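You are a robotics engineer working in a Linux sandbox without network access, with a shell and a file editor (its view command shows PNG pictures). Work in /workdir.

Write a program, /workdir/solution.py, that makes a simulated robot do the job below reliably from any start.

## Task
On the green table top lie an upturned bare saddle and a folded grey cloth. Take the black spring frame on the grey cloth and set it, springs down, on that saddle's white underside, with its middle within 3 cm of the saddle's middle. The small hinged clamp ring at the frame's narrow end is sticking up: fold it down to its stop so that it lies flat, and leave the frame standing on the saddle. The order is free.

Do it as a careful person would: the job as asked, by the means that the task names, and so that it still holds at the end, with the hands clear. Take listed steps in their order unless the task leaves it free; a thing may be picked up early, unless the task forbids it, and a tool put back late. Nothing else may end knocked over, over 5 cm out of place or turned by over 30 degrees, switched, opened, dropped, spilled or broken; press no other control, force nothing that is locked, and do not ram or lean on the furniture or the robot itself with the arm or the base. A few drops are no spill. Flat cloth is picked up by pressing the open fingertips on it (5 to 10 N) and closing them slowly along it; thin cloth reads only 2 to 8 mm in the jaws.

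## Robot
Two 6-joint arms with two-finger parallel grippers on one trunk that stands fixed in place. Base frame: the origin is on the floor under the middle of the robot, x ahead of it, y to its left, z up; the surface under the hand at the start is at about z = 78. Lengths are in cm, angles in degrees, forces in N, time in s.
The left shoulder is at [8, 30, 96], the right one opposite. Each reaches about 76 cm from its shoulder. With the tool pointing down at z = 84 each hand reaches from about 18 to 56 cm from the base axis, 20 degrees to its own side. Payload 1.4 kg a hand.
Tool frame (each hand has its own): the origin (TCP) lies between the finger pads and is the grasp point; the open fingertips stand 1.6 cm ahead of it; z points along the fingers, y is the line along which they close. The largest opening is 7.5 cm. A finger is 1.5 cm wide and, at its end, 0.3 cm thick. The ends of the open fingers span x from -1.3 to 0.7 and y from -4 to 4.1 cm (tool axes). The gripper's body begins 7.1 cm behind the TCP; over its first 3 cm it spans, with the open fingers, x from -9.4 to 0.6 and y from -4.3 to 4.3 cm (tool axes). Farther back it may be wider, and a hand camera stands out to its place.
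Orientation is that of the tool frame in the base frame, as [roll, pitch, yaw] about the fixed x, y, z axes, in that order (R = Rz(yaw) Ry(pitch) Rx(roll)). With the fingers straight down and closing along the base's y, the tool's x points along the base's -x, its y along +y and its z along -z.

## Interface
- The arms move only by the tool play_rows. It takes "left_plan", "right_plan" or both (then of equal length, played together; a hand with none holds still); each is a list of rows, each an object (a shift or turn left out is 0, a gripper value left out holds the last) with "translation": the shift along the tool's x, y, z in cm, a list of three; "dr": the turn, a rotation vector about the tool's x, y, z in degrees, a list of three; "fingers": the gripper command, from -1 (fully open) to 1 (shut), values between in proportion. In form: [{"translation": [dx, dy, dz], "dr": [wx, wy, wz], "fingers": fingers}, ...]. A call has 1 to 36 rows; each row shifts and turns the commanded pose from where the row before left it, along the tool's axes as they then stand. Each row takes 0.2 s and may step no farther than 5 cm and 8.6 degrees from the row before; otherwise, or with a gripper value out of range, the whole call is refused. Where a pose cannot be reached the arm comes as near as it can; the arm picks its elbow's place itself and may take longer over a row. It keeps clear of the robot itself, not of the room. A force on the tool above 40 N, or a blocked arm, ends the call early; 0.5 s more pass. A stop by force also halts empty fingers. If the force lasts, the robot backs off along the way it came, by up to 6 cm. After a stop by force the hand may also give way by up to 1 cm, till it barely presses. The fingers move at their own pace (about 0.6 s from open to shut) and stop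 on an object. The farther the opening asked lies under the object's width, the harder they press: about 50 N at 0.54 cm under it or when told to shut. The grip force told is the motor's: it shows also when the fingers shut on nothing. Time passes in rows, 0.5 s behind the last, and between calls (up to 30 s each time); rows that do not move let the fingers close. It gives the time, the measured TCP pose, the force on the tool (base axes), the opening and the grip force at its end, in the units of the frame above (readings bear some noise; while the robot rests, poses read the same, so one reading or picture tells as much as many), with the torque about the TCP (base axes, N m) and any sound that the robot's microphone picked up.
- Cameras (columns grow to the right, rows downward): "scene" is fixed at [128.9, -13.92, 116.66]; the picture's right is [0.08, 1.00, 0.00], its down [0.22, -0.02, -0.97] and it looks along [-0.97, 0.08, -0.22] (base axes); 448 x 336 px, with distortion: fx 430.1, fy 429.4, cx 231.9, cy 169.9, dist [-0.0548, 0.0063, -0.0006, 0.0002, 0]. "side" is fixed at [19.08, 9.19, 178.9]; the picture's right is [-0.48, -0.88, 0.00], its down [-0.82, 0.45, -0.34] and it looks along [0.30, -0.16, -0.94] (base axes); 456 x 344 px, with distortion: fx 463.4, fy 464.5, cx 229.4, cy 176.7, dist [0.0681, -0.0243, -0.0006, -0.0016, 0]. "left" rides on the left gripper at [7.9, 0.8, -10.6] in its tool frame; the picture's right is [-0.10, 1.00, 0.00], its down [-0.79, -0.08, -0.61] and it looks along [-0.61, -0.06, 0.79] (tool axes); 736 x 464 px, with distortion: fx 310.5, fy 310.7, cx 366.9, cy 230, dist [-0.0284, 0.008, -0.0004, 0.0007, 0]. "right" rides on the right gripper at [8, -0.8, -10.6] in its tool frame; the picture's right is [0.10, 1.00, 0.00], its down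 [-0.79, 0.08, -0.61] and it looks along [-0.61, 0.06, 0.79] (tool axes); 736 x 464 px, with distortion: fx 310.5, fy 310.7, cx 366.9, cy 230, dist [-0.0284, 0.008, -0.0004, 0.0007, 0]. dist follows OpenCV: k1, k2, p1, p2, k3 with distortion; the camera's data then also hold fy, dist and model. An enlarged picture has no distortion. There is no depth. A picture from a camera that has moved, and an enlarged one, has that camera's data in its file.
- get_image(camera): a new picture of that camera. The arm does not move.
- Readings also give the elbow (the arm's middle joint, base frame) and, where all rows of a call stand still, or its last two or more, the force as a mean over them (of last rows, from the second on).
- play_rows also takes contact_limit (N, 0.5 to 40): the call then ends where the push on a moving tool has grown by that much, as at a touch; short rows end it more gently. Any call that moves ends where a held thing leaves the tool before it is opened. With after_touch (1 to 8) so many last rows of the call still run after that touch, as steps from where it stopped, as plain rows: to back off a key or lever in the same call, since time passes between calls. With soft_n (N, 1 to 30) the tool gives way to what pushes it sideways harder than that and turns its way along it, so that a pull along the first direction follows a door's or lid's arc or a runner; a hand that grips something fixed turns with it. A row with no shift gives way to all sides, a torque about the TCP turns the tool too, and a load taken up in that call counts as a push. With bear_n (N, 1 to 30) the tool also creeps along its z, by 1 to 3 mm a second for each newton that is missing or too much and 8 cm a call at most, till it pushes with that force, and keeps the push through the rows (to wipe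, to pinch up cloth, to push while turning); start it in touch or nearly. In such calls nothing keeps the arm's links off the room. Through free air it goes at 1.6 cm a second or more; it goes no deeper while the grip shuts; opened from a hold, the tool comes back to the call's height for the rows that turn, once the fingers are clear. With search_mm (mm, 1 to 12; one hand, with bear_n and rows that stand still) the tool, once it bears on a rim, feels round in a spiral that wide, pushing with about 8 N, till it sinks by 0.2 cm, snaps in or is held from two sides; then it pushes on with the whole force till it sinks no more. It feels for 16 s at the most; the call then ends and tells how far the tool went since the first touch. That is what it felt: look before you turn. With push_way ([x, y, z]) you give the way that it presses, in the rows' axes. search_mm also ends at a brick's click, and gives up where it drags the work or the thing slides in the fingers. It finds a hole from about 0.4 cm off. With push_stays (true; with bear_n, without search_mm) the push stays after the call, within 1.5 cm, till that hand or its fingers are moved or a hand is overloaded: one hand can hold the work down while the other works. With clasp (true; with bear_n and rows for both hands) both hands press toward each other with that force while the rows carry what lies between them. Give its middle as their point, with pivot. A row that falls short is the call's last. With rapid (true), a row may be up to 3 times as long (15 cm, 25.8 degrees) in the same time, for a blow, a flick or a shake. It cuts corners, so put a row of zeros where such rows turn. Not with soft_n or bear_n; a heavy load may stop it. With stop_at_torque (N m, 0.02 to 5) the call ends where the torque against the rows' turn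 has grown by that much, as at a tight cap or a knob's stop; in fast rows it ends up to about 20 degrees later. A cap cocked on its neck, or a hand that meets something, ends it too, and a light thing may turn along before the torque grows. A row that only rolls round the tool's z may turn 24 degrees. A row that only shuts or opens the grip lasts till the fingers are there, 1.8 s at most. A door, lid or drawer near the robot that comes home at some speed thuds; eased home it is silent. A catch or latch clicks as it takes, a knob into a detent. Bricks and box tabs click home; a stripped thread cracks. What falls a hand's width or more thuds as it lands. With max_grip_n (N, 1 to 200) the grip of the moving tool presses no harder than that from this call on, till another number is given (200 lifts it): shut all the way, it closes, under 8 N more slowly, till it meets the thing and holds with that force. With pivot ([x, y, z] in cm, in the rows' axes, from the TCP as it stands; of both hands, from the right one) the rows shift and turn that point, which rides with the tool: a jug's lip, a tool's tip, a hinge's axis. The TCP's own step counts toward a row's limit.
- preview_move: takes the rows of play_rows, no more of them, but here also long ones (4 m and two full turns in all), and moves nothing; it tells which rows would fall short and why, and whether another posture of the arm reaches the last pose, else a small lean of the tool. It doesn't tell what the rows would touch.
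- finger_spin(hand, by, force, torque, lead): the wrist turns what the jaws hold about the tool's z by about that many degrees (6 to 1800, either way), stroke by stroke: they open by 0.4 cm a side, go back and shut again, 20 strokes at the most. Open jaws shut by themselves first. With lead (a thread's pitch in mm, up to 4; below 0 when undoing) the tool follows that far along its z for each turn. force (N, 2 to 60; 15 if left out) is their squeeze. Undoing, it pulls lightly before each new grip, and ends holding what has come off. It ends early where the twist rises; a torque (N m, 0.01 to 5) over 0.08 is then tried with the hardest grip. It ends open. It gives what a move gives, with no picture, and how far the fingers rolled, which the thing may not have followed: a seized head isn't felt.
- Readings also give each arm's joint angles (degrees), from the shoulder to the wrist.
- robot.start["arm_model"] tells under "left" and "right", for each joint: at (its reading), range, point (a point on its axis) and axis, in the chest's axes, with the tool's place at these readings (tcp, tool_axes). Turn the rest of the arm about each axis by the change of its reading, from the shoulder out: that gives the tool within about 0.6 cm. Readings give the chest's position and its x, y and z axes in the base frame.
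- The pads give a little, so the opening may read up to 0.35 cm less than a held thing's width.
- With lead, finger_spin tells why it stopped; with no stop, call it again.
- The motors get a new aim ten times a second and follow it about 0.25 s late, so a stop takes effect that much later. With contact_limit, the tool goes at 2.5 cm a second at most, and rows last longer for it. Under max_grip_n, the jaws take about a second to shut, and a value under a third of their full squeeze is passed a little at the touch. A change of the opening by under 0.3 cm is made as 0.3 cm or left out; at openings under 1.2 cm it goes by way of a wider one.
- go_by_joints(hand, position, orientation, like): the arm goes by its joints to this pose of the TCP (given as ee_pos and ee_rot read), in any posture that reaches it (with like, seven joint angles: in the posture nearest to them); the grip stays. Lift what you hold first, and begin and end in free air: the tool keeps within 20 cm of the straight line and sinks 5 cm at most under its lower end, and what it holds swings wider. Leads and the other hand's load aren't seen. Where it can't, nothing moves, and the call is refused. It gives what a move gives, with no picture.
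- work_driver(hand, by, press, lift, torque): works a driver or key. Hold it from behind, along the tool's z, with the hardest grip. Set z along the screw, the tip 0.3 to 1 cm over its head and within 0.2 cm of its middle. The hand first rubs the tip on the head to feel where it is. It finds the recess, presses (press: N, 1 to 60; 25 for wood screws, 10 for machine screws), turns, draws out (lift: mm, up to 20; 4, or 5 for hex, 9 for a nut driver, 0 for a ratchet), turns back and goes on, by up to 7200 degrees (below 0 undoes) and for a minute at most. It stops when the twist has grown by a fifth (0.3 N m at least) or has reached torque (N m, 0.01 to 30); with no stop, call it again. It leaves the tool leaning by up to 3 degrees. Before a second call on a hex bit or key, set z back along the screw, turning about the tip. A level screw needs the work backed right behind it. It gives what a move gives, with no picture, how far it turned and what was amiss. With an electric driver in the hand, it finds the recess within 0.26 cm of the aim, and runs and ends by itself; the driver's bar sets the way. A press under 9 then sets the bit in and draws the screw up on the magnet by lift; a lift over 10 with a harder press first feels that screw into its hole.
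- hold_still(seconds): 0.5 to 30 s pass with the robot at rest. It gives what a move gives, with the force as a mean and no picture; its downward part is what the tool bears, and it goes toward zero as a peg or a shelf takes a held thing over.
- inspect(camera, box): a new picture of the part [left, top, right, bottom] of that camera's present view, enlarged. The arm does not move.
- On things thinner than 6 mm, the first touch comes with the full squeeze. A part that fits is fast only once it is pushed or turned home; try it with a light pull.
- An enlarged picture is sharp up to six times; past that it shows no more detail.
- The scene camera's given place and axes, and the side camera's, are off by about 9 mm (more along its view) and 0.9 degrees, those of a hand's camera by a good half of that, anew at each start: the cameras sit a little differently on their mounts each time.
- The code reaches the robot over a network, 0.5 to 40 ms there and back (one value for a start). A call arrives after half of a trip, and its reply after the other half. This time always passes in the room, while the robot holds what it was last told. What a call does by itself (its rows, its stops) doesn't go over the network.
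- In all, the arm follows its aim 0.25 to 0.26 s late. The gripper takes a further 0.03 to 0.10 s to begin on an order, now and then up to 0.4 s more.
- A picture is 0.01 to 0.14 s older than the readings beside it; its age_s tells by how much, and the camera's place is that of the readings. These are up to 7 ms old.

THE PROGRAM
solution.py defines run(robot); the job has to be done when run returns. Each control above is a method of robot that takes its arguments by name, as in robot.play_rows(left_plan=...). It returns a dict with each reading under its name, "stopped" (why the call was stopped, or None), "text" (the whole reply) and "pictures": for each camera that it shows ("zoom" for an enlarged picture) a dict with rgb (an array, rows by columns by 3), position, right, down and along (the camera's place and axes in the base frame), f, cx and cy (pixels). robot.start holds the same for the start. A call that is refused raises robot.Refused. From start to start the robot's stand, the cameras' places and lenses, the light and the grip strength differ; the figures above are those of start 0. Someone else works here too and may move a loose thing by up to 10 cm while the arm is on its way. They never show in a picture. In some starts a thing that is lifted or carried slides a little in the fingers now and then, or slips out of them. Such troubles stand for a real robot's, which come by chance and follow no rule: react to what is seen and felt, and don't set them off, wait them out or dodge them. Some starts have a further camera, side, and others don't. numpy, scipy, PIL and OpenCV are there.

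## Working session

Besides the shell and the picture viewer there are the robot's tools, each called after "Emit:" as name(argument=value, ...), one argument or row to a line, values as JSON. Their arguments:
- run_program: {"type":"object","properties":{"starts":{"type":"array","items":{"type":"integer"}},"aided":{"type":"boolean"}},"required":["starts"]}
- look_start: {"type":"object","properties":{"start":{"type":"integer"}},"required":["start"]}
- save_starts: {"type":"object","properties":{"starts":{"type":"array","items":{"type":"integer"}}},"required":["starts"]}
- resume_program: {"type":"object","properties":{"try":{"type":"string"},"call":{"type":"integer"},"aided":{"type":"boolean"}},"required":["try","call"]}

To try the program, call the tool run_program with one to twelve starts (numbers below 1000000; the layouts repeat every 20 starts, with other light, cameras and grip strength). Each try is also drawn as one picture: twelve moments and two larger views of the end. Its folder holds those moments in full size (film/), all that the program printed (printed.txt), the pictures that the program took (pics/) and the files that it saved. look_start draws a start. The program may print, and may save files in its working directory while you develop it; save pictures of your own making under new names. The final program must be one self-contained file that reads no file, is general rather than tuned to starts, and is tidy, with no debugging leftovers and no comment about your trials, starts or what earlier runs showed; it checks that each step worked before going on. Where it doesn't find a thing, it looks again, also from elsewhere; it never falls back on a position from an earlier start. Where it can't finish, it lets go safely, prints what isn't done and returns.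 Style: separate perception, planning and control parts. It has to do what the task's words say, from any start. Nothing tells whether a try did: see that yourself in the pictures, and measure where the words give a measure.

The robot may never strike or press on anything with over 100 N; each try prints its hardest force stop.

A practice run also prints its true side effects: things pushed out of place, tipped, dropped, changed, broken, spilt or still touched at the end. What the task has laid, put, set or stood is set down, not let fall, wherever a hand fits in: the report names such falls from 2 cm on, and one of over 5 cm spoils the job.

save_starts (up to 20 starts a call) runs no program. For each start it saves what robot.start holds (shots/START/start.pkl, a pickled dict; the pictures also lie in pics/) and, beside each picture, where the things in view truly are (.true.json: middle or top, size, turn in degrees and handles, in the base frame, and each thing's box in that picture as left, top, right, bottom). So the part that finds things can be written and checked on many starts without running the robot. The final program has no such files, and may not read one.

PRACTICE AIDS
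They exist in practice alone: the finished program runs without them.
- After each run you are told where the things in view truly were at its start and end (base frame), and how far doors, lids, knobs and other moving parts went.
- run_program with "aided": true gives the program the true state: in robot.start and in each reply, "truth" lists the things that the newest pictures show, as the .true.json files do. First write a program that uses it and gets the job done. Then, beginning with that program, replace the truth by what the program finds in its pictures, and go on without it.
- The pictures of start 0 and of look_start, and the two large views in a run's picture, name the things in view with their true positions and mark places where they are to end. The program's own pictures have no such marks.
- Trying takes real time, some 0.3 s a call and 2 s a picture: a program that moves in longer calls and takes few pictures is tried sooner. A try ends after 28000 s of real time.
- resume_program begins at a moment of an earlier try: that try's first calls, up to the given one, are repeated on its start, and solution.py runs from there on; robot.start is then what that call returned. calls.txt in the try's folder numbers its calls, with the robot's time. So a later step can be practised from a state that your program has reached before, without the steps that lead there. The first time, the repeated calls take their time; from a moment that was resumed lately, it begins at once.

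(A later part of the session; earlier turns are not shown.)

```bash
cd /workdir && cp dev/final_029.py solution.py && ls src dev && wc -l src/*.py && cat src/g_job.py
```

```text
dev:
base.py
base2.py
build.sh
carry.sh
ev.py
exam_res.pkl
exp1.py
exp2.py
exp3.py
final_026.py
final_029.py
fit2.py
fit3.py
fitmodel.py
fitsaddle.py
fitsaddle2.py
fus.pkl
fus2.pkl
lost.pkl
lost_0.pkl
lost_1.pkl
m319.png
mont.py
o0.txt
o1.txt
per.py
sol_011.py
src_011
src_020
src_029
src_038
sum.py
t1.py
t10.py
t2.py
t20.py
t21.py
t22.py
t3.py
t30.py
t31.py
t32.py
t33.py
t4.py
t40.py
t41.py
t42.py
t43.py
t44.py
t45.py
t46.py
t47.py
t48.py
t49.py
t5.py
t50.py
t51.py
t52.py
t53.py
t54.py
t55.py
t56.py
t57.py
t6.py
t7.py
t8.py
t9.py
tipped.png
v_drop.py
v_grasp.py
v_hoverdrop.py
v_noside.py
v_offseat.py
v_relay.py
v_wrong.py
views.pkl
wrap.py

src:
a_head.py
b_shapes.py
c_vision.py
d_scene.py
e_plan.py
f_control.py
g_job.py
   74 src/a_head.py
   92 src/b_shapes.py
  354 src/c_vision.py
  128 src/d_scene.py
  217 src/e_plan.py
  150 src/f_control.py
  307 src/g_job.py
 1322 total
# ----------------------------------------------------------------------------------------------
# Control: the job
# ----------------------------------------------------------------------------------------------

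ROUNDS = 12
FLAT = 2.0  # the largest reading of the ring's angle that counts as flat
OFF_MIDDLE = 2.0  # how far from the saddle's middle the frame may be measured


class Job:
    """Works in rounds: each looks how things stand and does what is still missing."""

    def __init__(self, robot):
        self.robot = robot
        self.hands = [Hand(robot, name) for name in HANDS]
        self.cameras = FixedCameras(robot)
        self.frame = self.saddle = None
        self.cloth = None  # the frame's pose before it was first lifted
        self.busy_hand = None  # the hand that is at the frame
        self.allowance = np.zeros(2)  # by which the frame is aimed off its seat, in the saddle's axes
        self.ring_flat = self.frame_set_down = self.frame_seated = False

    def other(self, hand):
        return self.hands[1 - self.hands.index(hand)]

    def park(self, *hands):
        for hand in hands:
            hand.travel(parking_place(hand))

    # Looking

    def all_views(self):
        """Pictures of the table: first from the fixed cameras, then from one hand after the other."""
        yield self.cameras.look()
        for hand in self.hands:
            self.park(self.other(hand))
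            for y in (15, -10):
                post = table_viewpoint(hand, hand.side * y)
                if post is not None:
                    hand.travel(post)
                    yield [hand.look()]
        self.park(*self.hands)

    def locate(self, finder, name):
        """Looks on till one view is sure. A fair lead will do otherwise, as a closer look always follows."""
        best = NO_FIT
        for views in self.all_views():
            best = max([best, *map(finder, views)], key=worth)
            if worth(best) >= SURE_AFAR:
                break
        if worth(best) < SURE_NEAR:
            raise Setback(f"the {name} wasn't found")
        return best.pose

    def survey(self):
        stances = ON_CLOTH if self.cloth is None else AFTER_A_FALL
        self.saddle = level_at(self.locate(saddle_anywhere, "saddle"), PAN_Z)
        self.frame = self.locate(lambda view: frame_anywhere(view, stances), "spring frame")

    def examine(self, hand):
        """Finds the frame with a hand's own camera, and tells the ring's angle."""
        self.park(self.other(hand))
        for distance, offsets in ((28, (0, 20, -20, 40, -40)), (34, (25, -25, 45, -45))):
            post = frame_viewpoint(hand, self.frame, distance, offsets)
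            if post is None:
                continue
            hand.travel(post)
            view = hand.look()
            fit = frame_around(view, self.frame, 6)
            if worth(fit) < SURE_NEAR:
                fit = frame_astray(view, self.frame)
            if worth(fit) >= SURE_NEAR:
                self.frame = fit.pose
                return ring_angle_in(view, fit.pose)
        raise Setback("the spring frame isn't where it was seen")

    def watch_saddle(self, hand):
        """A hand's picture of the saddle, as a list; empty where the other hand is in its way."""
        post = saddle_viewpoint(hand, self.saddle, self.other(hand).pose)
        if post is not None:
            with suppress(Setback):
                hand.travel(post)
                return [hand.look()]
        self.park(hand)
        return []

    def compare(self, guesses, hand_views=()):
        """Finds the saddle anew and gives the frame's pose relative to it, or None."""
        middle, reach = (self.saddle[:3, 3] + guesses[0][:3, 3]) / 2, 26 + gap(self.saddle, guesses[0])[0] / 2
        saddle, relative = frame_and_saddle([*self.cameras.look_at(middle, reach), *hand_views], guesses, self.saddle)
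        if saddle is not None:
            self.saddle = saddle
        elif hand_views:
            raise Setback("the saddle isn't where it was seen")
        return relative

    def find_hold(self, hand, held, hand_views=()):
        """The frame's pose in the tool's axes as the other cameras now see it, since it may slide."""
        relative = self.compare([hand.pose @ turn("y", swing) @ held for swing in (0, 18, -18)], hand_views)
        return held if relative is None else inverse(hand.pose) @ self.saddle @ relative

    def check_seat(self):
        """Whether the frame stands in the saddle's middle; a part of any miss is allowed for from now on."""
        watcher = max(self.hands, key=lambda hand: hand.side * self.saddle[1, 3])
        self.park(self.other(watcher))
        relative = self.compare([self.frame], self.watch_saddle(watcher))
        if relative is None:
            raise Setback("the spring frame wasn't seen on the saddle")
        self.allowance = np.clip(self.allowance - 0.55 * relative[:2, 3], -1.4, 1.4)
        return np.hypot(*relative[:2, 3]) < OFF_MIDDLE and lean(relative) < 7 and abs(relative[2, 3]) < 2

    # Acting

    def approach(self, hand, pose):
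        """Goes to a pose in the frame's axes and looks from there, till the frame is where it is expected."""
        self.busy_hand = hand
        for _ in range(3):
            hand.command([self.frame @ pose], 2.5, 6)
            hand.settle(self.frame @ pose, 0.6)
            view = hand.look()
            fit = refind_frame(view, self.frame)
            if fit.score < SURE_NEAR:
                raise Setback("the spring frame isn't where it was seen")
            moved, self.frame = gap(fit.pose, self.frame)[0], fit.pose
            if moved < 1.5:
                break
        return view

    def leave_frame(self):
        """Takes the hand off the frame; one that holds it lets go only once it stands."""
        hand = self.busy_hand
        if hand is not None:
            if hand.holds_frame:
                hand.lower()
            self.busy_hand = None
            hand.back_off()

    def fold_ring(self, hand, plan, angle):
        """Pushes and presses the ring till a look from close by shows it flat."""
        hand.grip(SHUT)
        for tries in range(6):
            was_steep = angle > plan.STEEP
            angle = ring_angle_in(self.approach(hand, plan.ready(angle)), self.frame).angle
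            if angle <= FLAT:
                self.leave_frame()
                return
            if angle > plan.STEEP:
                hand.command([self.frame @ plan.ready(angle)], 2, 5)
                hand.settle(self.frame @ plan.ready(angle))
                hand.follow([self.frame @ pose for pose in plan.push(angle, tries)], 0.6)
                hand.command([self.frame @ plan.behind(35, 4.5)], 1)
                angle = 30
            elif not was_steep:
                hand.settle(self.frame @ plan.ready(angle))
                hand.command([self.frame @ pose for pose in plan.press(angle)], 0.5)
                hand.command([displaced(hand.aim, -(0.7 + 0.1 * tries) * sag(hand, hand.pose))], 0.6)
                hand.command([shift(0, 0, 3.5) @ hand.pose], 1)
                angle = 0
        raise Setback("the ring hasn't gone down to its stop")

    def see_to_ring(self):
        """Looks at the ring, and folds it unless it plainly lies flat."""
        folding = plan_fold(self.hands, self.frame)
        if folding is None:
            raise Setback("the ring is out of reach")
        ring = self.examine(folding[0])
        if ring.angle > FLAT or ring.lead < 0.8:
            self.fold_ring(*folding, ring.angle if ring.lead >= 0.8 and ring.angle < 25 else 80)
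        self.ring_flat = True

    def take_hold(self, hand, grasp):
        """Shuts the fingers on the cheeks. Their opening tells if they are short, on the rails, or on the nuts."""
        for _ in range(3):
            hand.follow([self.frame @ grasp], 1)
            hand.settle(self.frame @ grasp)
            hand.grip(SHUT)
            shortfall = CHEEK_SPAN - hand.opening
            if abs(shortfall) < 0.35:
                return
            hand.grip(OPEN)
            if shortfall > 1.3:
                break
            self.frame = self.frame @ shift(0.7 * np.sign(shortfall), 0, 0)
        raise Setback("the fingers missed the clamp's cheeks")

    def pick_up(self, hand, grasp):
        """Takes the frame and lifts it; gives its pose in the tool's axes."""
        self.examine(hand)
        self.approach(hand, APPROACH[0] @ grasp)
        hand.follow([self.frame @ APPROACH[1] @ grasp], 2)
        self.take_hold(hand, grasp)
        self.frame = standing(self.frame, self.saddle)
        if self.cloth is None:
            self.cloth = self.frame
        self.ring_flat = self.frame_set_down = False
        held = inverse(hand.pose) @ self.frame
        path = [pose @ inverse(held) for pose in (self.frame, *lift_path(self.frame))]
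        hand.command([displaced(pose, sag(hand, pose)) for pose in path], 1.8, 3.5)
        return held

    def bring_over(self, hand, held, place):
        """Takes the held frame, level and clear of the saddle's rim, as nearly over a place as it goes."""
        if lowest_point(hand.pose @ held) < PAN_Z + 2:
            with suppress(Setback):
                hand.follow([level_at(hand.pose @ held, HOVER_Z) @ inverse(held)], 0.8, 2)
            hand.check_hold()
        hover = level_at(place, HOVER_Z) @ inverse(held)
        distance = gap(hover, hand.pose)[0]
        with suppress(Setback):
            hand.follow([hover], np.clip(distance / 8, 0.3, 2.5), np.clip(distance, 1, 5))
            hand.settle(hover, 0.7)
        hand.check_hold()

    def line_up(self, hand, held, seat):
        """Brings the frame over its seat on the saddle; gives its pose in the tool's axes."""
        held = self.find_hold(hand, held)
        for tries in range(5):
            self.bring_over(hand, held, self.saddle @ seat)
            held = self.find_hold(hand, held, self.watch_saddle(self.other(hand)))
            miss = difference(self.saddle @ seat, hand.pose @ held)
            if np.linalg.norm(miss[:2]) < 1.2 + 0.2 * tries and np.linalg.norm(miss[3:]) < 6 + tries:
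                return held
        raise Setback("the spring frame couldn't be brought over the saddle")

    def set_down(self, hand, held, place):
        """Lowers the frame onto a place and lets go; an arm that stops on the way sinks the rest by itself."""
        tool = place @ inverse(held)
        with suppress(Setback):
            hand.follow([shift(0, 0, 1.5) @ tool], 0.7, 2)
            hand.follow([tool], 0.5, 2)
        hand.check_hold()
        self.leave_frame()
        self.frame = place

    def carry_to_saddle(self, plan):
        """Stands the frame on the saddle, or puts it back if it can't be lined up there."""
        hand, seat = plan.hand, shift(*self.allowance, 0) @ inverse(self.saddle) @ plan.place
        held = self.pick_up(hand, plan.grasp)
        try:
            held = self.line_up(hand, held, seat)
        except Setback:
            if hand.holds_frame:
                place = self.cloth if is_tipped(self.frame) else self.frame
                self.park(self.other(hand))
                self.bring_over(hand, held, place)
                self.set_down(hand, held, place)
            raise
        self.set_down(hand, held, self.saddle @ seat)
        self.frame_set_down = True

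    def carry_to_cloth(self, plan):
        held = self.pick_up(plan.hand, plan.grasp)
        self.bring_over(plan.hand, held, plan.place)
        self.set_down(plan.hand, held, plan.place)

    def move_frame(self):
        """Takes the frame to the saddle, or first to the cloth where no one hand reaches all the way."""
        cloth = level_at(self.frame if self.cloth is None else self.cloth, CLOTH_Z)
        for least in (FAIR_MARGIN, TIGHT_MARGIN):
            plan = plan_carry(self.hands, self.frame, self.saddle, least)
            if plan is not None:
                return self.carry_to_saddle(plan)
            plan = plan_relay(self.hands, self.frame, self.saddle, cloth, least)
            if plan is not None:
                return self.carry_to_cloth(plan)
        raise Setback("the spring frame or the saddle is out of reach")

    def advance(self):
        """One round."""
        self.ring_flat = self.frame_seated = False
        self.leave_frame()
        if self.frame is None:
            self.survey()
        if not is_tipped(self.frame):
            self.see_to_ring()
            self.frame_seated = self.frame_set_down and self.check_seat()
        if not self.frame_seated:
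            self.move_frame()

    def withdraw(self):
        """Gets both hands clear of the work, the idle one first, as far as they will go."""
        for hand in sorted(self.hands, key=lambda hand: hand is self.busy_hand):
            with suppress(Setback, self.robot.Refused):
                if hand is self.busy_hand:
                    self.leave_frame()
                self.park(hand)

    def work(self):
        for _ in range(ROUNDS):
            try:
                self.advance()
            except (Setback, self.robot.Refused) as setback:
                print(f"Looking again: {setback}")
                self.frame = None
                self.withdraw()
            if self.ring_flat and self.frame_seated:
                break
        self.withdraw()


def run(robot):
    job = Job(robot)
    job.work()
    if not job.ring_flat:
        print("Not done: the clamp ring wasn't seen to lie flat.")
    if not job.frame_seated:
        print("Not done: the spring frame wasn't seen to stand in the middle of the saddle.")
```

```bash
cd /workdir && cat src/a_head.py src/e_plan.py src/f_control.py
```

```text
"""Fold the clamp ring of a saddle's spring frame flat and stand the frame on the upturned saddle.

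Lengths are in cm, angles in degrees; a pose is a 4 x 4 matrix in the robot's base frame.
"""
from collections import namedtuple
from contextlib import suppress
from itertools import product

import cv2
import numpy as np
from scipy.ndimage import map_coordinates
from scipy.spatial.transform import Rotation

TABLE_Z = 78.0
HANDS = ("left", "right")


# ----------------------------------------------------------------------------------------------
# Geometry
# ----------------------------------------------------------------------------------------------

def make_pose(rotation=np.eye(3), position=(0, 0, 0)):
    pose = np.eye(4)
    pose[:3, :3], pose[:3, 3] = rotation, position
    return pose


def shift(x, y, z):
    return make_pose(position=(x, y, z))


def turn(axis, angle):
    return make_pose(Rotation.from_euler(axis, angle, degrees=True).as_matrix())


def inverse(pose):
    return make_pose(pose[:3, :3].T, -pose[:3, :3].T @ pose[:3, 3])


def apply(pose, points):
    return np.asarray(points, float) @ pose[:3, :3].T + pose[:3, 3]


def difference(a, b):
    """Shift and rotation vector, in base axes, that take pose b to pose a."""
    rotation = Rotation.from_matrix(a[:3, :3] @ b[:3, :3].T).as_rotvec(degrees=True)
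    return np.r_[a[:3, 3] - b[:3, 3], rotation]


def displaced(pose, change):
    """The pose after a shift and a turn about its own origin, as difference() gives them."""
    rotation = Rotation.from_rotvec(change[3:], degrees=True).as_matrix()
    return make_pose(rotation @ pose[:3, :3], pose[:3, 3] + change[:3])


def gap(a, b):
    """Distance and angle between two poses."""
    change = difference(a, b)
    return np.linalg.norm(change[:3]), np.linalg.norm(change[3:])


def heading(pose):
    return np.degrees(np.arctan2(pose[1, 0] - pose[0, 1], pose[0, 0] + pose[1, 1]))


def lean(pose):
    return np.degrees(np.arccos(np.clip(pose[2, 2], -1, 1)))


def level_at(pose, z):
    """The pose set upright at a height."""
    return shift(*pose[:2, 3], z) @ turn("z", heading(pose))


# ----------------------------------------------------------------------------------------------
# Planning
# ----------------------------------------------------------------------------------------------

TOOL_DOWN = make_pose(np.diag([-1.0, 1.0, -1.0]))


def tool_axes(yaw, tilt):
    """The tool pointing down, then tilted forward, then turned about the vertical."""
    return turn("z", yaw) @ turn("y", -tilt) @ TOOL_DOWN


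class Kinematics:
    """One arm's joints, to tell beforehand which poses it reaches."""

    def __init__(self, start, hand):
        model = start["arm_model"][hand]
        chest = make_pose(np.array(start["chest axes"], float).T, start["chest position"])
        axes = np.array(model["axis"], float) @ chest[:3, :3].T
        real = np.linalg.norm(axes, axis=1) > 0.5
        self.axes = axes[real] / np.linalg.norm(axes[real], axis=1, keepdims=True)
        self.points = apply(chest, model["point"])[real]
        self.rest = np.array(model["at"], float)[real]
        self.limits = np.array(model["range"], float)[real]
        self.tool = chest @ make_pose(Rotation.from_matrix(np.array(model["tool_axes"]).T).as_matrix(), model["tcp"])

    def bearing(self, point):
        """Direction from the shoulder to a point, seen from above."""
        x, y = (np.asarray(point) - self.points[0])[:2]
        return np.degrees(np.arctan2(y, x))

    def forward(self, angles):
        """The tool's pose, and each joint's point and axis."""
        chain, points, axes = np.eye(4), [], []
        for point, axis, angle in zip(self.points, self.axes, np.radians(angles - self.rest)):
            points.append(apply(chain, point))
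            axes.append(chain[:3, :3] @ axis)
            rotation = cv2.Rodrigues(axis * angle)[0]
            chain = chain @ make_pose(rotation, point - rotation @ point)
        return chain @ self.tool, np.array(points), np.array(axes)

    def angles_at(self, pose):
        """The joint angles at a pose; None if the arm can't get there."""
        angles, lever = self.rest.copy(), 15.0
        for _ in range(40):
            tool, points, axes = self.forward(angles)
            error = np.r_[pose[:3, 3] - tool[:3, 3], lever * cv2.Rodrigues(pose[:3, :3] @ tool[:3, :3].T)[0].ravel()]
            if np.linalg.norm(error) < 0.05:
                return angles
            slopes = np.vstack([np.cross(axes, tool[:3, 3] - points).T, lever * axes.T])
            step = np.linalg.solve(slopes.T @ slopes + 0.5 * np.eye(6), slopes.T @ error)
            angles = np.clip(angles + np.degrees(step * min(1, 0.4 / np.abs(step).max())), *self.limits.T)
        return None

    def margin(self, pose):
        """Degrees left to the nearest joint limit at a pose; negative if the arm can't get there."""
        angles = self.angles_at(pose)
        return -1.0 if angles is None else float(np.abs(angles - self.limits.T).min())

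    def is_stretched(self, pose):
        """Whether the elbow is nearly straight at a pose in reach; the arm then droops more than it reads."""
        return self.angles_at(pose)[2] < 50


def steps_between(start, end, step, angle):
    """Evenly spaced poses after start, up to end."""
    change = difference(end, start)
    count = int(np.ceil(max(1, np.linalg.norm(change[:3]) / step, np.linalg.norm(change[3:]) / angle)))
    return [displaced(start, change * (i + 1) / count) for i in range(count)]


def viewpoints(hand, target, distance, azimuths, elevations):
    """Tool poses in reach from which the hand's camera sees the target clear of the fingers."""
    mount, sight = hand.mount.pose, np.radians(20)
    line = mount[:3, :3] @ (0, -np.sin(sight), np.cos(sight))
    off_tool = np.degrees(np.arctan2(-line[0], line[2]))
    for azimuth, elevation in product(azimuths, elevations):
        axes = tool_axes(azimuth, 90 - elevation - off_tool)
        pose = shift(*(target - axes[:3, :3] @ (mount[:3, 3] + distance * line))) @ axes
        if hand.arm.margin(pose) > 4:
            yield pose


def table_viewpoint(hand, y):
    """Where a hand looks over one half of the table; None if it can't."""
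    return next(viewpoints(hand, np.array([WORK_MIDDLE[0], y, CLOTH_Z]), 42, (-30 * hand.side, 0), (38, 32)), None)


def frame_viewpoint(hand, frame, distance, offsets):
    """Where a hand looks at the frame, from the first of some directions that suits it; None if from none."""
    middle = apply(frame, (0, 0, 4))
    azimuths = [heading(frame) + offset for offset in offsets] + [hand.arm.bearing(middle)]
    return min(viewpoints(hand, middle, distance, azimuths, (37, 30, 24)), key=hand.arm.is_stretched, default=None)


def saddle_viewpoint(hand, saddle, other_tool):
    """Where a hand watches the saddle from its own side, out of the other hand's way; None if nowhere."""
    other_hand = apply(other_tool, [(0, 0, -back) for back in (0, 12, 24)])
    azimuths = [-hand.side * azimuth for azimuth in (45, 35, 25, 10)]
    posts = viewpoints(hand, apply(saddle, (0, 0, 4)), 42, azimuths, (33, 27))
    return next((post for post in posts if np.linalg.norm(other_hand - post[:3, 3], axis=1).min() > 18), None)


def parking_place(hand):
    return shift(35, 38 * hand.side, 98) @ tool_axes(0, 10)


def sag(hand, pose):
    """How far a command has to lead the tool, near a pose, to bear the frame's weight."""
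    bearing = np.radians(hand.arm.bearing(pose[:3, 3]))
    x, y = np.cos(bearing), np.sin(bearing)
    return np.array([1.6 * x, 1.6 * y, 3.5, 6.5 * y, -6.5 * x, 0])


class FoldPlan:
    """Poses of the shut fingers, in the frame's axes, that fold the ring.

    A steep ring is pushed over with the fingertips in its hole. That loses its lever toward the
    end, so the last part is pressed down with the fingers' underside on the ring's far edge.
    """

    STEEP = 42

    def __init__(self, yaw):
        self.axes = tool_axes(yaw, 47)

    def behind(self, angle, distance):
        return shift(*apply(ring_axes(angle), (2.7, 0, distance))) @ self.axes @ shift(-0.15, 0, -1.5)

    def over(self, angle, overlap, height):
        edge = apply(ring_axes(angle), (RING_MIDDLE + RING_RADIUS, 0, RING_HALF_DEPTH)) + (0, 0, height)
        return shift(*edge) @ self.axes @ shift(-FINGER_NEAR_EDGE, 0, overlap - 1.5)

    def ready(self, angle):
        return self.behind(angle, 3.4) if angle > self.STEEP else self.over(angle, 0.7, 2.6)

    def push(self, angle, tries):
        """An arc about the hinge; it runs on farther with each try that has failed."""
        return [shift(0.5 * tries * part, 0, 0) @ self.behind(angle + (12 - angle) * part, 0.5)
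                for part in np.linspace(0, 1, 6)]

    def press(self, angle):
        return [self.over(angle, 0.8, 0.2), self.over(0, 1.2, -1)]


def plan_fold(hands, frame):
    """The hand that folds the ring, and its plan; None if the ring is out of reach."""
    for yaw in (0, 15, -15, 30, -30):
        plan = FoldPlan(yaw)
        poses = [frame @ pose for pose in (plan.ready(80), plan.ready(0), plan.over(0, 1.2, 0))]
        margins = [min(map(hand.arm.margin, poses)) for hand in hands]
        if max(margins) > 4:
            return hands[int(np.argmax(margins))], plan
    return None


# The saddle's studs have the springs' pattern. Turned a little, the springs stand between them.
SEATS = (shift(-0.3, -0.2, 0) @ turn("z", -27), shift(-0.3, 0.2, 0) @ turn("z", 27))
# The fingertips take the cheeks just short of the hinge's nuts, which is near the frame's centre of mass.
GRASPS = [shift(HINGE[0] - 2.3, 0, HINGE[2] - 0.1) @ tool_axes(0, tilt) for tilt in (58, 63, 68, 50)]
APPROACH = (shift(-7.3, 0, 5.8), shift(-3.5, 0, 2.3))
HOVER_Z = PAN_Z + 5.0  # a frame carried at this height clears the saddle's rim
TIGHT_MARGIN, FAIR_MARGIN, AMPLE_MARGIN = 5, 15, 45  # at the joints' limits, near which a loaded arm is unsteady

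CarryPlan = namedtuple("CarryPlan", "hand grasp place")  # the tool on the frame, the frame where it is put


def lowest_point(frame):
    return apply(frame, WIRE_POINTS)[:, 2].min()


def is_tipped(frame):
    return lean(frame) > 25


def standing(frame, saddle):
    """A hand's view of the standing frame, set right by what it must stand on."""
    on_saddle = np.linalg.norm(frame[:2, 3] - saddle[:2, 3]) < 12
    return frame if lean(frame) > 8 else level_at(frame, PAN_Z if on_saddle else CLOTH_Z)


def lift_path(frame):
    """The frame is drawn off what its springs rest on, then raised and set level."""
    drawn_off = frame @ shift(0, 0, 5)
    return [drawn_off, level_at(drawn_off, max(HOVER_Z, drawn_off[2, 3]))]


def keeps_clear(hand, tool, saddle):
    """Whether the hand's camera and the lower corners of its body keep off the saddle and the table."""
    points = apply(tool, [hand.mount.pose[:3, 3], (1, 5, -7), (1, -5, -7)])
    x, y, z = apply(inverse(saddle), points).T
    return np.all((points[:, 2] > TABLE_Z + 3) & ((z > RIM_HEIGHT + 2.2) | (np.hypot(x / 18, y / 15.5) > 1)))


def best_carry(hands, frame, places, saddle, least):
    """The hand, grasp and place with the most room at the joints' limits; None if none has the least asked."""
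    best, most = None, least
    for grasp, hand, place in product(GRASPS, hands, places):
        if most < AMPLE_MARGIN and all(keeps_clear(hand, end @ grasp, saddle) for end in (frame, place)):
            poses = [end @ grasp for end in (frame, frame @ APPROACH[0], place)]
            loaded = [level_at(end, HOVER_Z) @ grasp for end in (frame, place)]
            margin = min(map(hand.arm.margin, poses + [displaced(pose, sag(hand, pose)) for pose in loaded]))
            if margin > most:
                best, most = CarryPlan(hand, grasp, place), margin
    return best


def plan_carry(hands, frame, saddle, least):
    return best_carry(hands, frame, [saddle @ seat for seat in SEATS], saddle, least)


def plan_relay(hands, frame, saddle, free_place, least):
    """A carry to a free place, with the frame turned so that a hand can take it on to the saddle."""
    stops = [free_place @ turn("z", yaw) for yaw in (0, 40, -40)]
    return best_carry(hands, frame, [stop for stop in stops if plan_carry(hands, stop, saddle, least)], saddle, least)


# ----------------------------------------------------------------------------------------------
# Control: one hand
# ----------------------------------------------------------------------------------------------

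OPEN, SHUT = -1.0, 1.0
TRAVEL_Z = 96.0
MOST_TRAIL = 5.5  # an arm that trails its command by much more is taken for blocked


class Setback(Exception):
    """A step didn't work out; the job goes on from a fresh look."""


class Hand:
    """One arm with its gripper and camera.

    The joints are soft, so the commanded pose (aim) is kept apart from the measured one. What the
    camera sees is off by the same error as the arm's readings, so the two are used together.
    """

    def __init__(self, robot, name):
        self.robot, self.name = robot, name
        self.side = 1 if name == "left" else -1
        self.arm = Kinematics(robot.start, name)
        self.readings = robot.start
        self.aim, self.aim_is_known = self.pose, True
        self.fingers = OPEN
        self.given_mount = inverse(self.pose) @ View(robot.start["pictures"][name]).pose
        self.mount = Fit(self.given_mount, 0.4, 1.0)
        self.calibrate(robot.start["pictures"][name])

    @property
    def pose(self):
        rotation = Rotation.from_euler("xyz", self.readings[f"{self.name}_ee_rot"], degrees=True)
        return make_pose(rotation.as_matrix(), self.readings[f"{self.name}_ee_pos"])

    @property
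    def trail(self):
        return difference(self.aim, self.pose)

    @property
    def opening(self):
        return self.readings[f"{self.name}_width"]

    @property
    def holds_frame(self):
        return self.fingers == SHUT and self.opening > 0.3

    def check_hold(self):
        if not self.holds_frame:
            raise Setback("the spring frame has left the fingers")

    def play(self, rows):
        self.readings = self.robot.play_rows(**{f"{self.name}_plan": rows})

    def grip(self, fingers):
        self.play([{"fingers": fingers}])
        self.fingers = fingers

    def command(self, poses, step=3.5, angle=7.0):
        """Steps the commanded pose through poses."""
        aims = [self.aim]
        for pose in poses:
            aims += steps_between(aims[-1], pose, step, angle)
        for first in range(1, len(aims), 36):
            part = aims[first - 1:first + 36]
            rows = [inverse(before) @ after for before, after in zip(part, part[1:])]
            self.play([{"translation": row[:3, 3].tolist(),
                        "dr": Rotation.from_matrix(row[:3, :3]).as_rotvec(degrees=True).tolist()} for row in rows])
            self.aim = part[-1]
            if self.readings["stopped"] or "out of reach" in self.readings["text"]:
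                reason = self.readings["stopped"] or f"the {self.name} hand fell short of a pose"
                self.take_stock()
                raise Setback(reason)

    def take_stock(self):
        """After a stop: lets the arm and the fingers come to rest, and reckons what is commanded now."""
        self.readings = self.robot.hold_still(seconds=0.6)
        self.aim = displaced(self.pose, self.holds_frame * sag(self, self.pose))
        self.aim_is_known = False

    def follow(self, poses, step=3.5, angle=7.0):
        """Moves the tool through poses, allowing for how far it now trails its command."""
        self.command([displaced(pose, self.trail) for pose in poses], step, angle)

    def settle(self, pose, within=0.3):
        """Corrects what is left of the way to a pose; a loaded arm is slowed, as it tends to overshoot."""
        pace = 0.3 if self.holds_frame else 1.5
        for _ in range(3):
            change = difference(pose, self.pose)
            change[2] = min(change[2], max(0, MOST_TRAIL - self.trail[2]))
            if np.linalg.norm(change[:3]) < within and np.linalg.norm(change[3:]) < 6 * within:
                break
            self.command([displaced(self.aim, 0.8 * change)], pace, 2 * pace)

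    def travel(self, pose):
        """Takes the empty hand to a pose high over the work; it rises and opens first."""
        there = np.all(np.less(gap(pose, self.aim), (1.5, 4)))
        rise = TRAVEL_Z - self.pose[2, 3]
        if rise > 2 and not there:
            self.command([shift(0, 0, rise) @ self.pose])
        if self.fingers == SHUT:
            self.grip(OPEN)
        if not self.aim_is_known:
            self.renew_aim()
        if not there:
            self.command([pose])

    def renew_aim(self):
        """Commands the present pose outright, since a stop leaves the commanded one uncertain."""
        self.aim, self.aim_is_known = self.pose, True
        self.readings = self.robot.go_by_joints(
            hand=self.name, position=self.readings[f"{self.name}_ee_pos"],
            orientation=self.readings[f"{self.name}_ee_rot"], like=self.readings[f"{self.name}_joint angles"])

    def lower(self):
        """Lowers the held frame till what lies under it has all its weight."""
        for _ in range(8):
            height = self.pose[2, 3]
            self.command([shift(0, 0, -1) @ self.pose], 0.7, 2)
            if height - self.pose[2, 3] < 0.25 or not self.holds_frame:
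                return
        raise Setback("the spring frame hasn't come to stand on anything")

    def back_off(self):
        """Lets go and draws the hand out of the frame, up and back; empty shut fingers stay shut."""
        if self.holds_frame:
            self.grip(OPEN)
        ahead = self.pose[:2, 2] / max(np.linalg.norm(self.pose[:2, 2]), 0.3)
        self.command([shift(*(-back * ahead), up) @ self.pose for back, up in ((0.7, 3), (5, 7))], 1.5)

    def calibrate(self, picture):
        """Finds how the camera sits on the hand, unless an earlier picture showed that better."""
        view = View(picture)
        mount = camera_mount(view, view.pose @ inverse(self.given_mount), self.opening)
        if mount.score > self.mount.score:
            self.mount = mount

    def look(self):
        """A picture of this hand's camera, set right for how the camera sits, without the gripper."""
        picture = self.robot.get_image(camera=self.name)["pictures"][self.name]
        if self.mount.score < 0.7 and self.opening > 7:
            self.calibrate(picture)
        view = View(picture)
        tool = view.pose @ inverse(self.given_mount)
        view.pose = tool @ self.mount.pose
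        hide_gripper(view, tool, self.opening)
        return view
```

```bash
cd /workdir && cat src/d_scene.py src/b_shapes.py; cat dev/v_hoverdrop.py dev/v_noside.py dev/wrap.py dev/build.sh dev/sum.py
```

```text
# ----------------------------------------------------------------------------------------------
# Perception: finding the parts
# ----------------------------------------------------------------------------------------------

WORK_MIDDLE, WORK_HALF_WIDTH = (54, 0), (20, 40)
PAN_Z = TABLE_Z + PAN_HEIGHT
CLOTH_Z = TABLE_Z + 2.0
SURE_AFAR, SURE_NEAR = 0.6, 0.42  # the least worth of a fit that is believed
DISTANCE_SCALE = 0.982  # a fit puts the frame a little farther from the camera than it is

# The frame's stances, the likeliest first; the further heights allow for errors in a camera's place.
# After a fall it may be upright, astride the saddle's rim, or on its side against it.
ON_CLOTH = [shift(0, 0, CLOTH_Z + z) for z in (-0.5, -3, 2.5)]
AFTER_A_FALL = [shift(0, 0, PAN_Z), *ON_CLOTH, shift(0, 0, PAN_Z + 2.5),
                *(displaced(shift(0, 0, PAN_Z), np.r_[0, 0, 0, tilt, 0]) for tilt in circle(26, 6)),
                *(shift(0, 0, TABLE_Z + 6.3) @ turn("x", roll) for roll in (-68, 68))]


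def variants(pose, yaws, heights):
    return [shift(0, 0, z) @ pose @ turn("z", yaw) for yaw in yaws for z in heights]


def frame_around(view, guess, half_width, yaws=(-8, 0, 8)):
    return search_frame(view, variants(guess, yaws, (-2.5, 0, 2.5)), (half_width, half_width), (2, 2, 2, 6, 6, 6))


def preferred(fit, rival):
    """The first fit, unless its rival is clearly better."""
    return rival if worth(rival) > worth(fit) + 0.05 else fit


def polished(view, fit):
    return preferred(fit, frame_around(view, fit.pose, 3))


def frame_astray(view, guess):
    """A wider search: the frame may have been moved, or the hand may droop more than it reads."""
    guesses = [view.pose @ turn("x", nod) @ inverse(view.pose) @ guess for nod in (0, -9, 9)]
    return polished(view, max((frame_around(view, pose, 14, range(-40, 41, 8)) for pose in guesses), key=worth))


def frame_anywhere(view, stances):
    """Seeks the frame over the work area, stance by stance; other frames that lie beyond it don't count."""
    best = NO_FIT
    for stance in stances:
        poses = [shift(*WORK_MIDDLE, 0) @ turn("z", yaw) @ stance for yaw in range(0, 360, 10)]
        fit = polished(view, search_frame(view, poses, WORK_HALF_WIDTH, (3, 3, 1, 4, 4, 10)))
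        if np.all(np.abs(fit.pose[:2, 3] - WORK_MIDDLE) < WORK_HALF_WIDTH):
            best = preferred(best, fit)
    return best


def saddle_anywhere(view):
    poses = variants(shift(*WORK_MIDDLE, PAN_Z), range(0, 360, 15), (0,))
    return search_saddle(view, poses, WORK_HALF_WIDTH, (3, 3, 1, 2, 2, 15))


def saddle_around(view, guess):
    return search_saddle(view, variants(guess, range(-30, 31, 10), (-3, 0, 3)), (13, 13), (3, 3, 2, 3, 3, 10))


def relative_pose(sightings, saddle):
    """The frame's pose in the saddle's axes, from pictures that show both.

    The error in a camera's place drops out between two fits in the same picture. A picture
    counts little along its line of sight, so the lines of several are crossed.
    """
    to_saddle, estimates = saddle[:3, :3].T, []
    for camera, seen_frame, seen_saddle in sightings:
        sight = seen_frame.pose[:3, 3] - camera
        offset = camera + DISTANCE_SCALE * sight - seen_saddle.pose[:3, 3]
        pose = make_pose(seen_saddle.pose[:3, :3].T @ seen_frame.pose[:3, :3], to_saddle @ offset)
        estimates.append((worth(seen_frame) * worth(seen_saddle), pose, to_saddle @ sight))
    best = max(estimates, key=lambda estimate: estimate[0])[1]
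    total, pull = np.zeros((6, 6)), np.zeros(6)
    for weight, pose, sight in estimates:
        if np.all(np.less(gap(pose, best), (10, 14))):
            firmness = np.eye(6)
            firmness[:3, :3] -= 0.97 * np.outer(sight, sight) / (sight @ sight)
            total += weight * firmness
            pull += weight * firmness @ difference(pose, best)
    return displaced(best, np.linalg.solve(total, pull))


def frame_and_saddle(views, frame_guesses, saddle_guess):
    """The saddle's pose, and the frame's pose relative to it (None for what isn't seen)."""
    saddles, sightings = [], []
    for view in views:
        saddle = saddle_around(view, saddle_guess)
        if worth(saddle) >= SURE_NEAR:
            saddles.append(saddle)
            fits = (frame_around(view, guess, 7) for guess in frame_guesses)
            frame = next((fit for fit in fits if worth(fit) >= SURE_NEAR), None)
            if frame is not None:
                sightings.append((view.pose[:3, 3], frame, saddle))
    if not saddles:
        return None, None
    saddle = level_at(max(saddles, key=worth).pose, PAN_Z)
    return saddle, relative_pose(sightings, saddle) if sightings else None


def box_around(view, point, reach):
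    """The part of a picture within reach (cm) of a point, or None if the point is out of view."""
    pixel, size = view.project(point)[0], np.array(view.grey.shape[::-1])
    if np.any(pixel < 0) or np.any(pixel > size):
        return None
    half = np.minimum(reach * view.scale_at(point) * np.array([1, 0.75]), size / 2)
    middle = np.clip(pixel, half, size - half)
    return [int(edge) for edge in (*(middle - half), *(middle + half))]


class FixedCameras:
    """The cameras of the room, however many there are."""

    def __init__(self, robot):
        self.robot = robot
        self.first_views = {name: View(picture) for name, picture in robot.start["pictures"].items()
                            if name not in HANDS}

    def look(self):
        return [View(self.robot.get_image(camera=name)["pictures"][name]) for name in self.first_views]

    def look_at(self, point, reach):
        boxes = {name: box_around(view, point, reach) for name, view in self.first_views.items()}
        return [View(self.robot.inspect(camera=name, box=box)["pictures"]["zoom"])
                for name, box in boxes.items() if box]


# ----------------------------------------------------------------------------------------------
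# Perception: the shapes of the parts
# ----------------------------------------------------------------------------------------------
# The spring frame and the saddle have their origins in the middle of the plane where they meet,
# x toward the narrow end and z up.

CHEEK_SPAN = 6.0  # across the two plates that clamp the rails on either side of the hinge
HINGE = np.array([1.4, 0.0, 7.3])
RING_MIDDLE, RING_RADIUS, RING_HALF_DEPTH = 2.2, 1.46, 1.0
SPRINGS = ((-5.9, 5.5, 2.42), (-5.9, -5.5, -0.66), (5.95, 3.3, 3.32), (5.95, -3.3, 0.18))  # x, y, phase
PAN_HEIGHT, RIM_HEIGHT, RIM_INSET = 7.8, 0.8, 0.62
PAN_RADII = (12.7, 13.2, 11.7, 10.2, 9.5, 9.3, 9.4, 10.2, 10.8, 11.4, 11.8, 12.3,
             12.5, 12.1, 11.9, 11.5, 10.8, 9.8, 9.6, 9.3, 9.9, 10.5, 12.2, 13.0)

Shape = namedtuple("Shape", "wires solids")  # wires: (points, radius); solids: corners of convex pieces


def circle(radius, count=16):
    angles = np.linspace(0, 2 * np.pi, count, endpoint=False)
    return np.reshape(radius, (-1, 1)) * np.c_[np.cos(angles), np.sin(angles)]


def disc_stack(axis, middle, levels):
    """Corners of a convex turned part; levels holds (place along the axis, radius)."""
    return np.vstack([np.insert(circle(radius) + middle, axis, place, axis=1) for place, radius in levels])


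def coil(x, y, phase):
    turns = 4.82
    along = np.linspace(0, turns, 88)
    radius = np.interp(np.minimum(along, turns - along), (0.73, 1.54), (0.59, 2.1))
    angle = phase + 2 * np.pi * along
    height = np.interp(along, (1.22, turns - 1.22), (0.23, 5.74))
    return np.c_[x + radius * np.cos(angle), y + radius * np.sin(angle), height]


def resampled(corners, step=0.7):
    corners = np.asarray(corners, float)
    way = np.r_[0, np.cumsum(np.linalg.norm(np.diff(corners, axis=0), axis=1))]
    stops = np.linspace(0, way[-1], int(way[-1] / step) + 2)
    return np.stack([np.interp(stops, way, column) for column in corners.T], axis=1)


def frame_body():
    """The spring frame without its ring."""
    wires, solids = [], []
    for x, y, phase in SPRINGS:
        wires.append((coil(x, y, phase), 0.22))
        solids.append(disc_stack(2, (x, y), ((6.13, 1.0), (6.5, 1.0), (7.0, 0.35))))
        solids.append(disc_stack(2, (x, y), ((5.3, 0.65), (6.1, 0.65))))
    for side in (1, -1):
        rail = np.array([(-6.1, 5.33, 6.55), (-4.07, 2.44, 6.7), (-2.4, 2.27, 6.95),
                         (2.97, 2.22, 7.1), (5.05, 2.48, 6.4), (6.03, 2.51, 6.37)]) * (1, side, 1)
        wires.append((resampled(rail), 0.29))
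        wires.append((resampled([(-0.5, 2.3 * side, 7.25), (3.3, 2.3 * side, 7.25)]), 0.52))
        solids.append(disc_stack(1, HINGE[::2], ((1.41 * side, 1.34), (2.87 * side, 1.34))))
        solids.append(disc_stack(1, HINGE[::2], ((2.5 * side, 0.69), (3.89 * side, 0.69))))
    across = np.linspace(-1, 1, 15)
    wires.append((np.c_[-6.6 + 1.2 * across ** 2, 4.9 * across, np.full(15, 5.95)], 0.21))
    wires.append((resampled([(6.43, -3, 6.0), (6.43, 3, 6.0)]), 0.21))
    wires.append((resampled([HINGE - (0, 1.5, 0), HINGE + (0, 1.5, 0)]), 0.4))
    return Shape(wires, solids)


def ring_axes(angle):
    """The ring's place in the frame at a hinge angle (0 is flat): x runs from the hinge through the ring."""
    return shift(*HINGE) @ turn("y", -angle)


def ring_solids(angle):
    arc = np.linspace(-2.55, 2.55, 15)
    wall = np.c_[RING_MIDDLE + RING_RADIUS * np.cos(arc), RING_RADIUS * np.sin(arc)]
    wall = np.vstack([(-0.7, -0.93), wall, (-0.7, 0.93)])
    inner = wall + (np.array([RING_MIDDLE, 0]) - wall) * 0.11
    return [apply(ring_axes(angle), [(*corner, z) for corner in (*wall[i:i + 2], *inner[i:i + 2])
                                     for z in (-RING_HALF_DEPTH, RING_HALF_DEPTH)])
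            for i in range(len(wall) - 1)]


FRAME_BODY = frame_body()
PAN_EDGE = np.c_[circle(PAN_RADII, len(PAN_RADII)), np.zeros(len(PAN_RADII))]
RIM_EDGE = np.c_[circle(np.add(PAN_RADII, RIM_INSET), len(PAN_RADII)), np.full(len(PAN_RADII), RIM_HEIGHT)]
FINGER_SECTIONS = ((1.5, -0.4, 0.15), (-2.5, -3.9, 1.2), (-7.0, -7.8, 2.0))  # tool z, far edge's x, thickness
FINGER_NEAR_EDGE = 0.68


def finger_shape(opening):
    """Both fingers in the tool's axes."""
    return Shape([], [np.array([(x, side * (opening / 2 + y), z) for z, far, thick in FINGER_SECTIONS
                                for x in (far, FINGER_NEAR_EDGE) for y in (0, thick)]) for side in (1, -1)])



# ---- test: let the frame go while it hovers over the saddle
_bo=Job.bring_over; _d={'done':False}
def _bo2(s,hand,*a):
    _bo(s,hand,*a)
    if not _d['done']:
        _d['done']=True; _pr('DROP')
        hand.play([{'fingers':-1.0}]); hand.play([{'fingers':1.0}]); s.robot.get_image(camera='scene')
        hand.take_stock(); hand.check_hold()
Job.bring_over=_bo2

_fc=FixedCameras.__init__
def _fci(s,robot):
    _fc(s,robot); s.first_views.pop('side',None)
FixedCameras.__init__=_fci


# ---- dev wrap
import pickle as _pk, time as _tm, traceback as _tb
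np.set_printoptions(precision=2,suppress=True,linewidth=200)
_out=[None]; _st={}
def _pr(*a): print(*a,file=_out[0],flush=True)
class _Log:
    def __init__(s,robot): s._r=robot; s.start=robot.start; s.Refused=robot.Refused; s.log=[('start',{},robot.start)]
    def __getattr__(s,n):
        f=getattr(s._r,n)
        def g(**kw):
            r=f(**kw); s.log.append((n,kw,r))
            if n=='play_rows':
                h='left' if 'left_plan' in kw else 'right'
                _pr(f"   #{len(s.log)-1} t={r['t']} {h[0]} {len(kw[h+'_plan'])} rows -> {r[h+'_ee_pos']} w={r[h+'_width']}",r['stopped'] or '', 'SHORT' if 'out of reach' in r['text'] else '', r.get('sound',''))
            else:
                o=''
                if 'truth' in r:
                    th=r['truth']; th=th['things'] if isinstance(th,dict) else th
                    for t in th:
                        if t['name'] in('spring frame','seat post clamp','bicycle saddle','folded cleaning cloth') and t['centre'][0]<78 and abs(t['centre'][1])<45:
                            v=t.get('now') if 'now' in t else (t['centre'],t.get('yaw'),t.get('tilt'))
                            if _st.get(t['name'])!=v: o+=f" TRUE {t['name'][:6]} {v}"
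                            _st[t['name']]=v
                _pr(f"   #{len(s.log)-1} {n} {kw.get('camera','')}{o}")
            return r
        return g
def _fmt(x):
    if isinstance(x,Fit): return f'Fit({x.score:.2f} seen {x.seen:.2f} {_fmt(x.pose)})'
    if isinstance(x,Ring): return f'Ring({x.angle} {x.lead:.1f})'
    if isinstance(x,np.ndarray) and x.shape==(4,4): return f'{x[:3,3]} hd {heading(x):.1f} lean {lean(x):.1f}'
    if isinstance(x,Hand): return x.name
    if isinstance(x,CarryPlan): return f'{x.hand.name} tilt {180-lean(x.grasp):.0f} place hd {heading(x.place):.0f}'
    if isinstance(x,tuple): return '('+', '.join(map(_fmt,x))+')'
    if isinstance(x,(FoldPlan,View)): return ''
    return str(x)
def _spy(n):
    f=globals()[n]
    def g(*a,**k):
        t=_tm.process_time(); r=f(*a,**k); _pr(f'  {n}: {_fmt(r)} [{_tm.process_time()-t:.1f}s]'); return r
    globals()[n]=g
for _n in 'frame_anywhere frame_around frame_astray saddle_anywhere saddle_around refind_frame ring_angle_in frame_and_saddle plan_carry plan_relay plan_fold camera_mount'.split(): _spy(_n)
def _spym(n):
    f=getattr(Job,n)
    def g(*a,**k):
        _pr(n.upper())
        try: return f(*a,**k)
        except Setback as e: _pr('SETBACK',n,e); raise
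    setattr(Job,n,g)
for _n in [n for n,v in vars(Job).items() if callable(v) and n not in('other','__init__','all_views','work')]: _spym(_n)
_cmd=Hand.command
def _c(s,*a,**k):
    _cmd(s,*a,**k); _pr('        trail',difference(s.aim,s.pose))
Hand.command=_c
_run=run
def run(robot):
    w=_Log(robot); _out[0]=open('log.txt','w')
    try: _run(w)
    except BaseException: _pr(_tb.format_exc()); raise
    finally: _pk.dump(w.log,open('log.pkl','wb'))
cd /workdir; cat src/[a-g]_*.py > dev/per.py
if [ "$1" = final ]; then cp dev/per.py solution.py; else cat dev/per.py dev/wrap.py > solution.py; fi
python3 -m pyflakes dev/per.py 2>/dev/null; python3 -c "import ast;ast.parse(open('solution.py').read())"
import sys,glob,re
for d in sorted(glob.glob(f'/workdir/runs/{sys.argv[1]}_*')):
    t=open(d+'/log.txt').read(); o=[]
    for l in t.split('\n'):
        m=re.search(r'Ring\((\S+) (\S+)\)',l)
        if m: o.append(f'r{float(m[1]):g}/{m[2]}')
        m=re.search(r'TRUE seat p (\S+)',l)
        if m: o.append(f'T{m[1]}')
        if l.startswith('SETBACK work') or l.startswith('SETBACK advance') or l.startswith('SETBACK survey'): o.append('['+re.sub(r'stopped in row|the commanded.*|.left hand.','',l[16:])+']')
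        if l=='PICK_UP': o.append('PICK')
        m=re.search(r'frame_and_saddle: .*, (\[.*)\) \[',l)
        if m: o.append('rel('+','.join(f'{float(x):.1f}' for x in re.findall(r'-?[0-9]+\.[0-9]*',m[1]))+')')
        if 'frame_and_saddle' in l and 'None' in l: o.append('relNone')
        if 'Traceback' in l: o.append('CRASH')
    print(d.split('/')[-1],' '.join(o))
```

```bash
cd /workdir && ls; ls runs 2>/dev/null | tail -20; ls tries 2>/dev/null | tail
```

```text
dev
m_scene.png
m_side.png
pics
runs
shots
solution.py
src
start0
v.png
041_start305
041_start310
041_start317
041_start319
042_start302
042_start305
042_start308
042_start311
043_start300
043_start301
043_start303
043_start307
043_start314
043_start318
044_start106
044_start303
044_start309
044_start314
044_start316
044_start319
```

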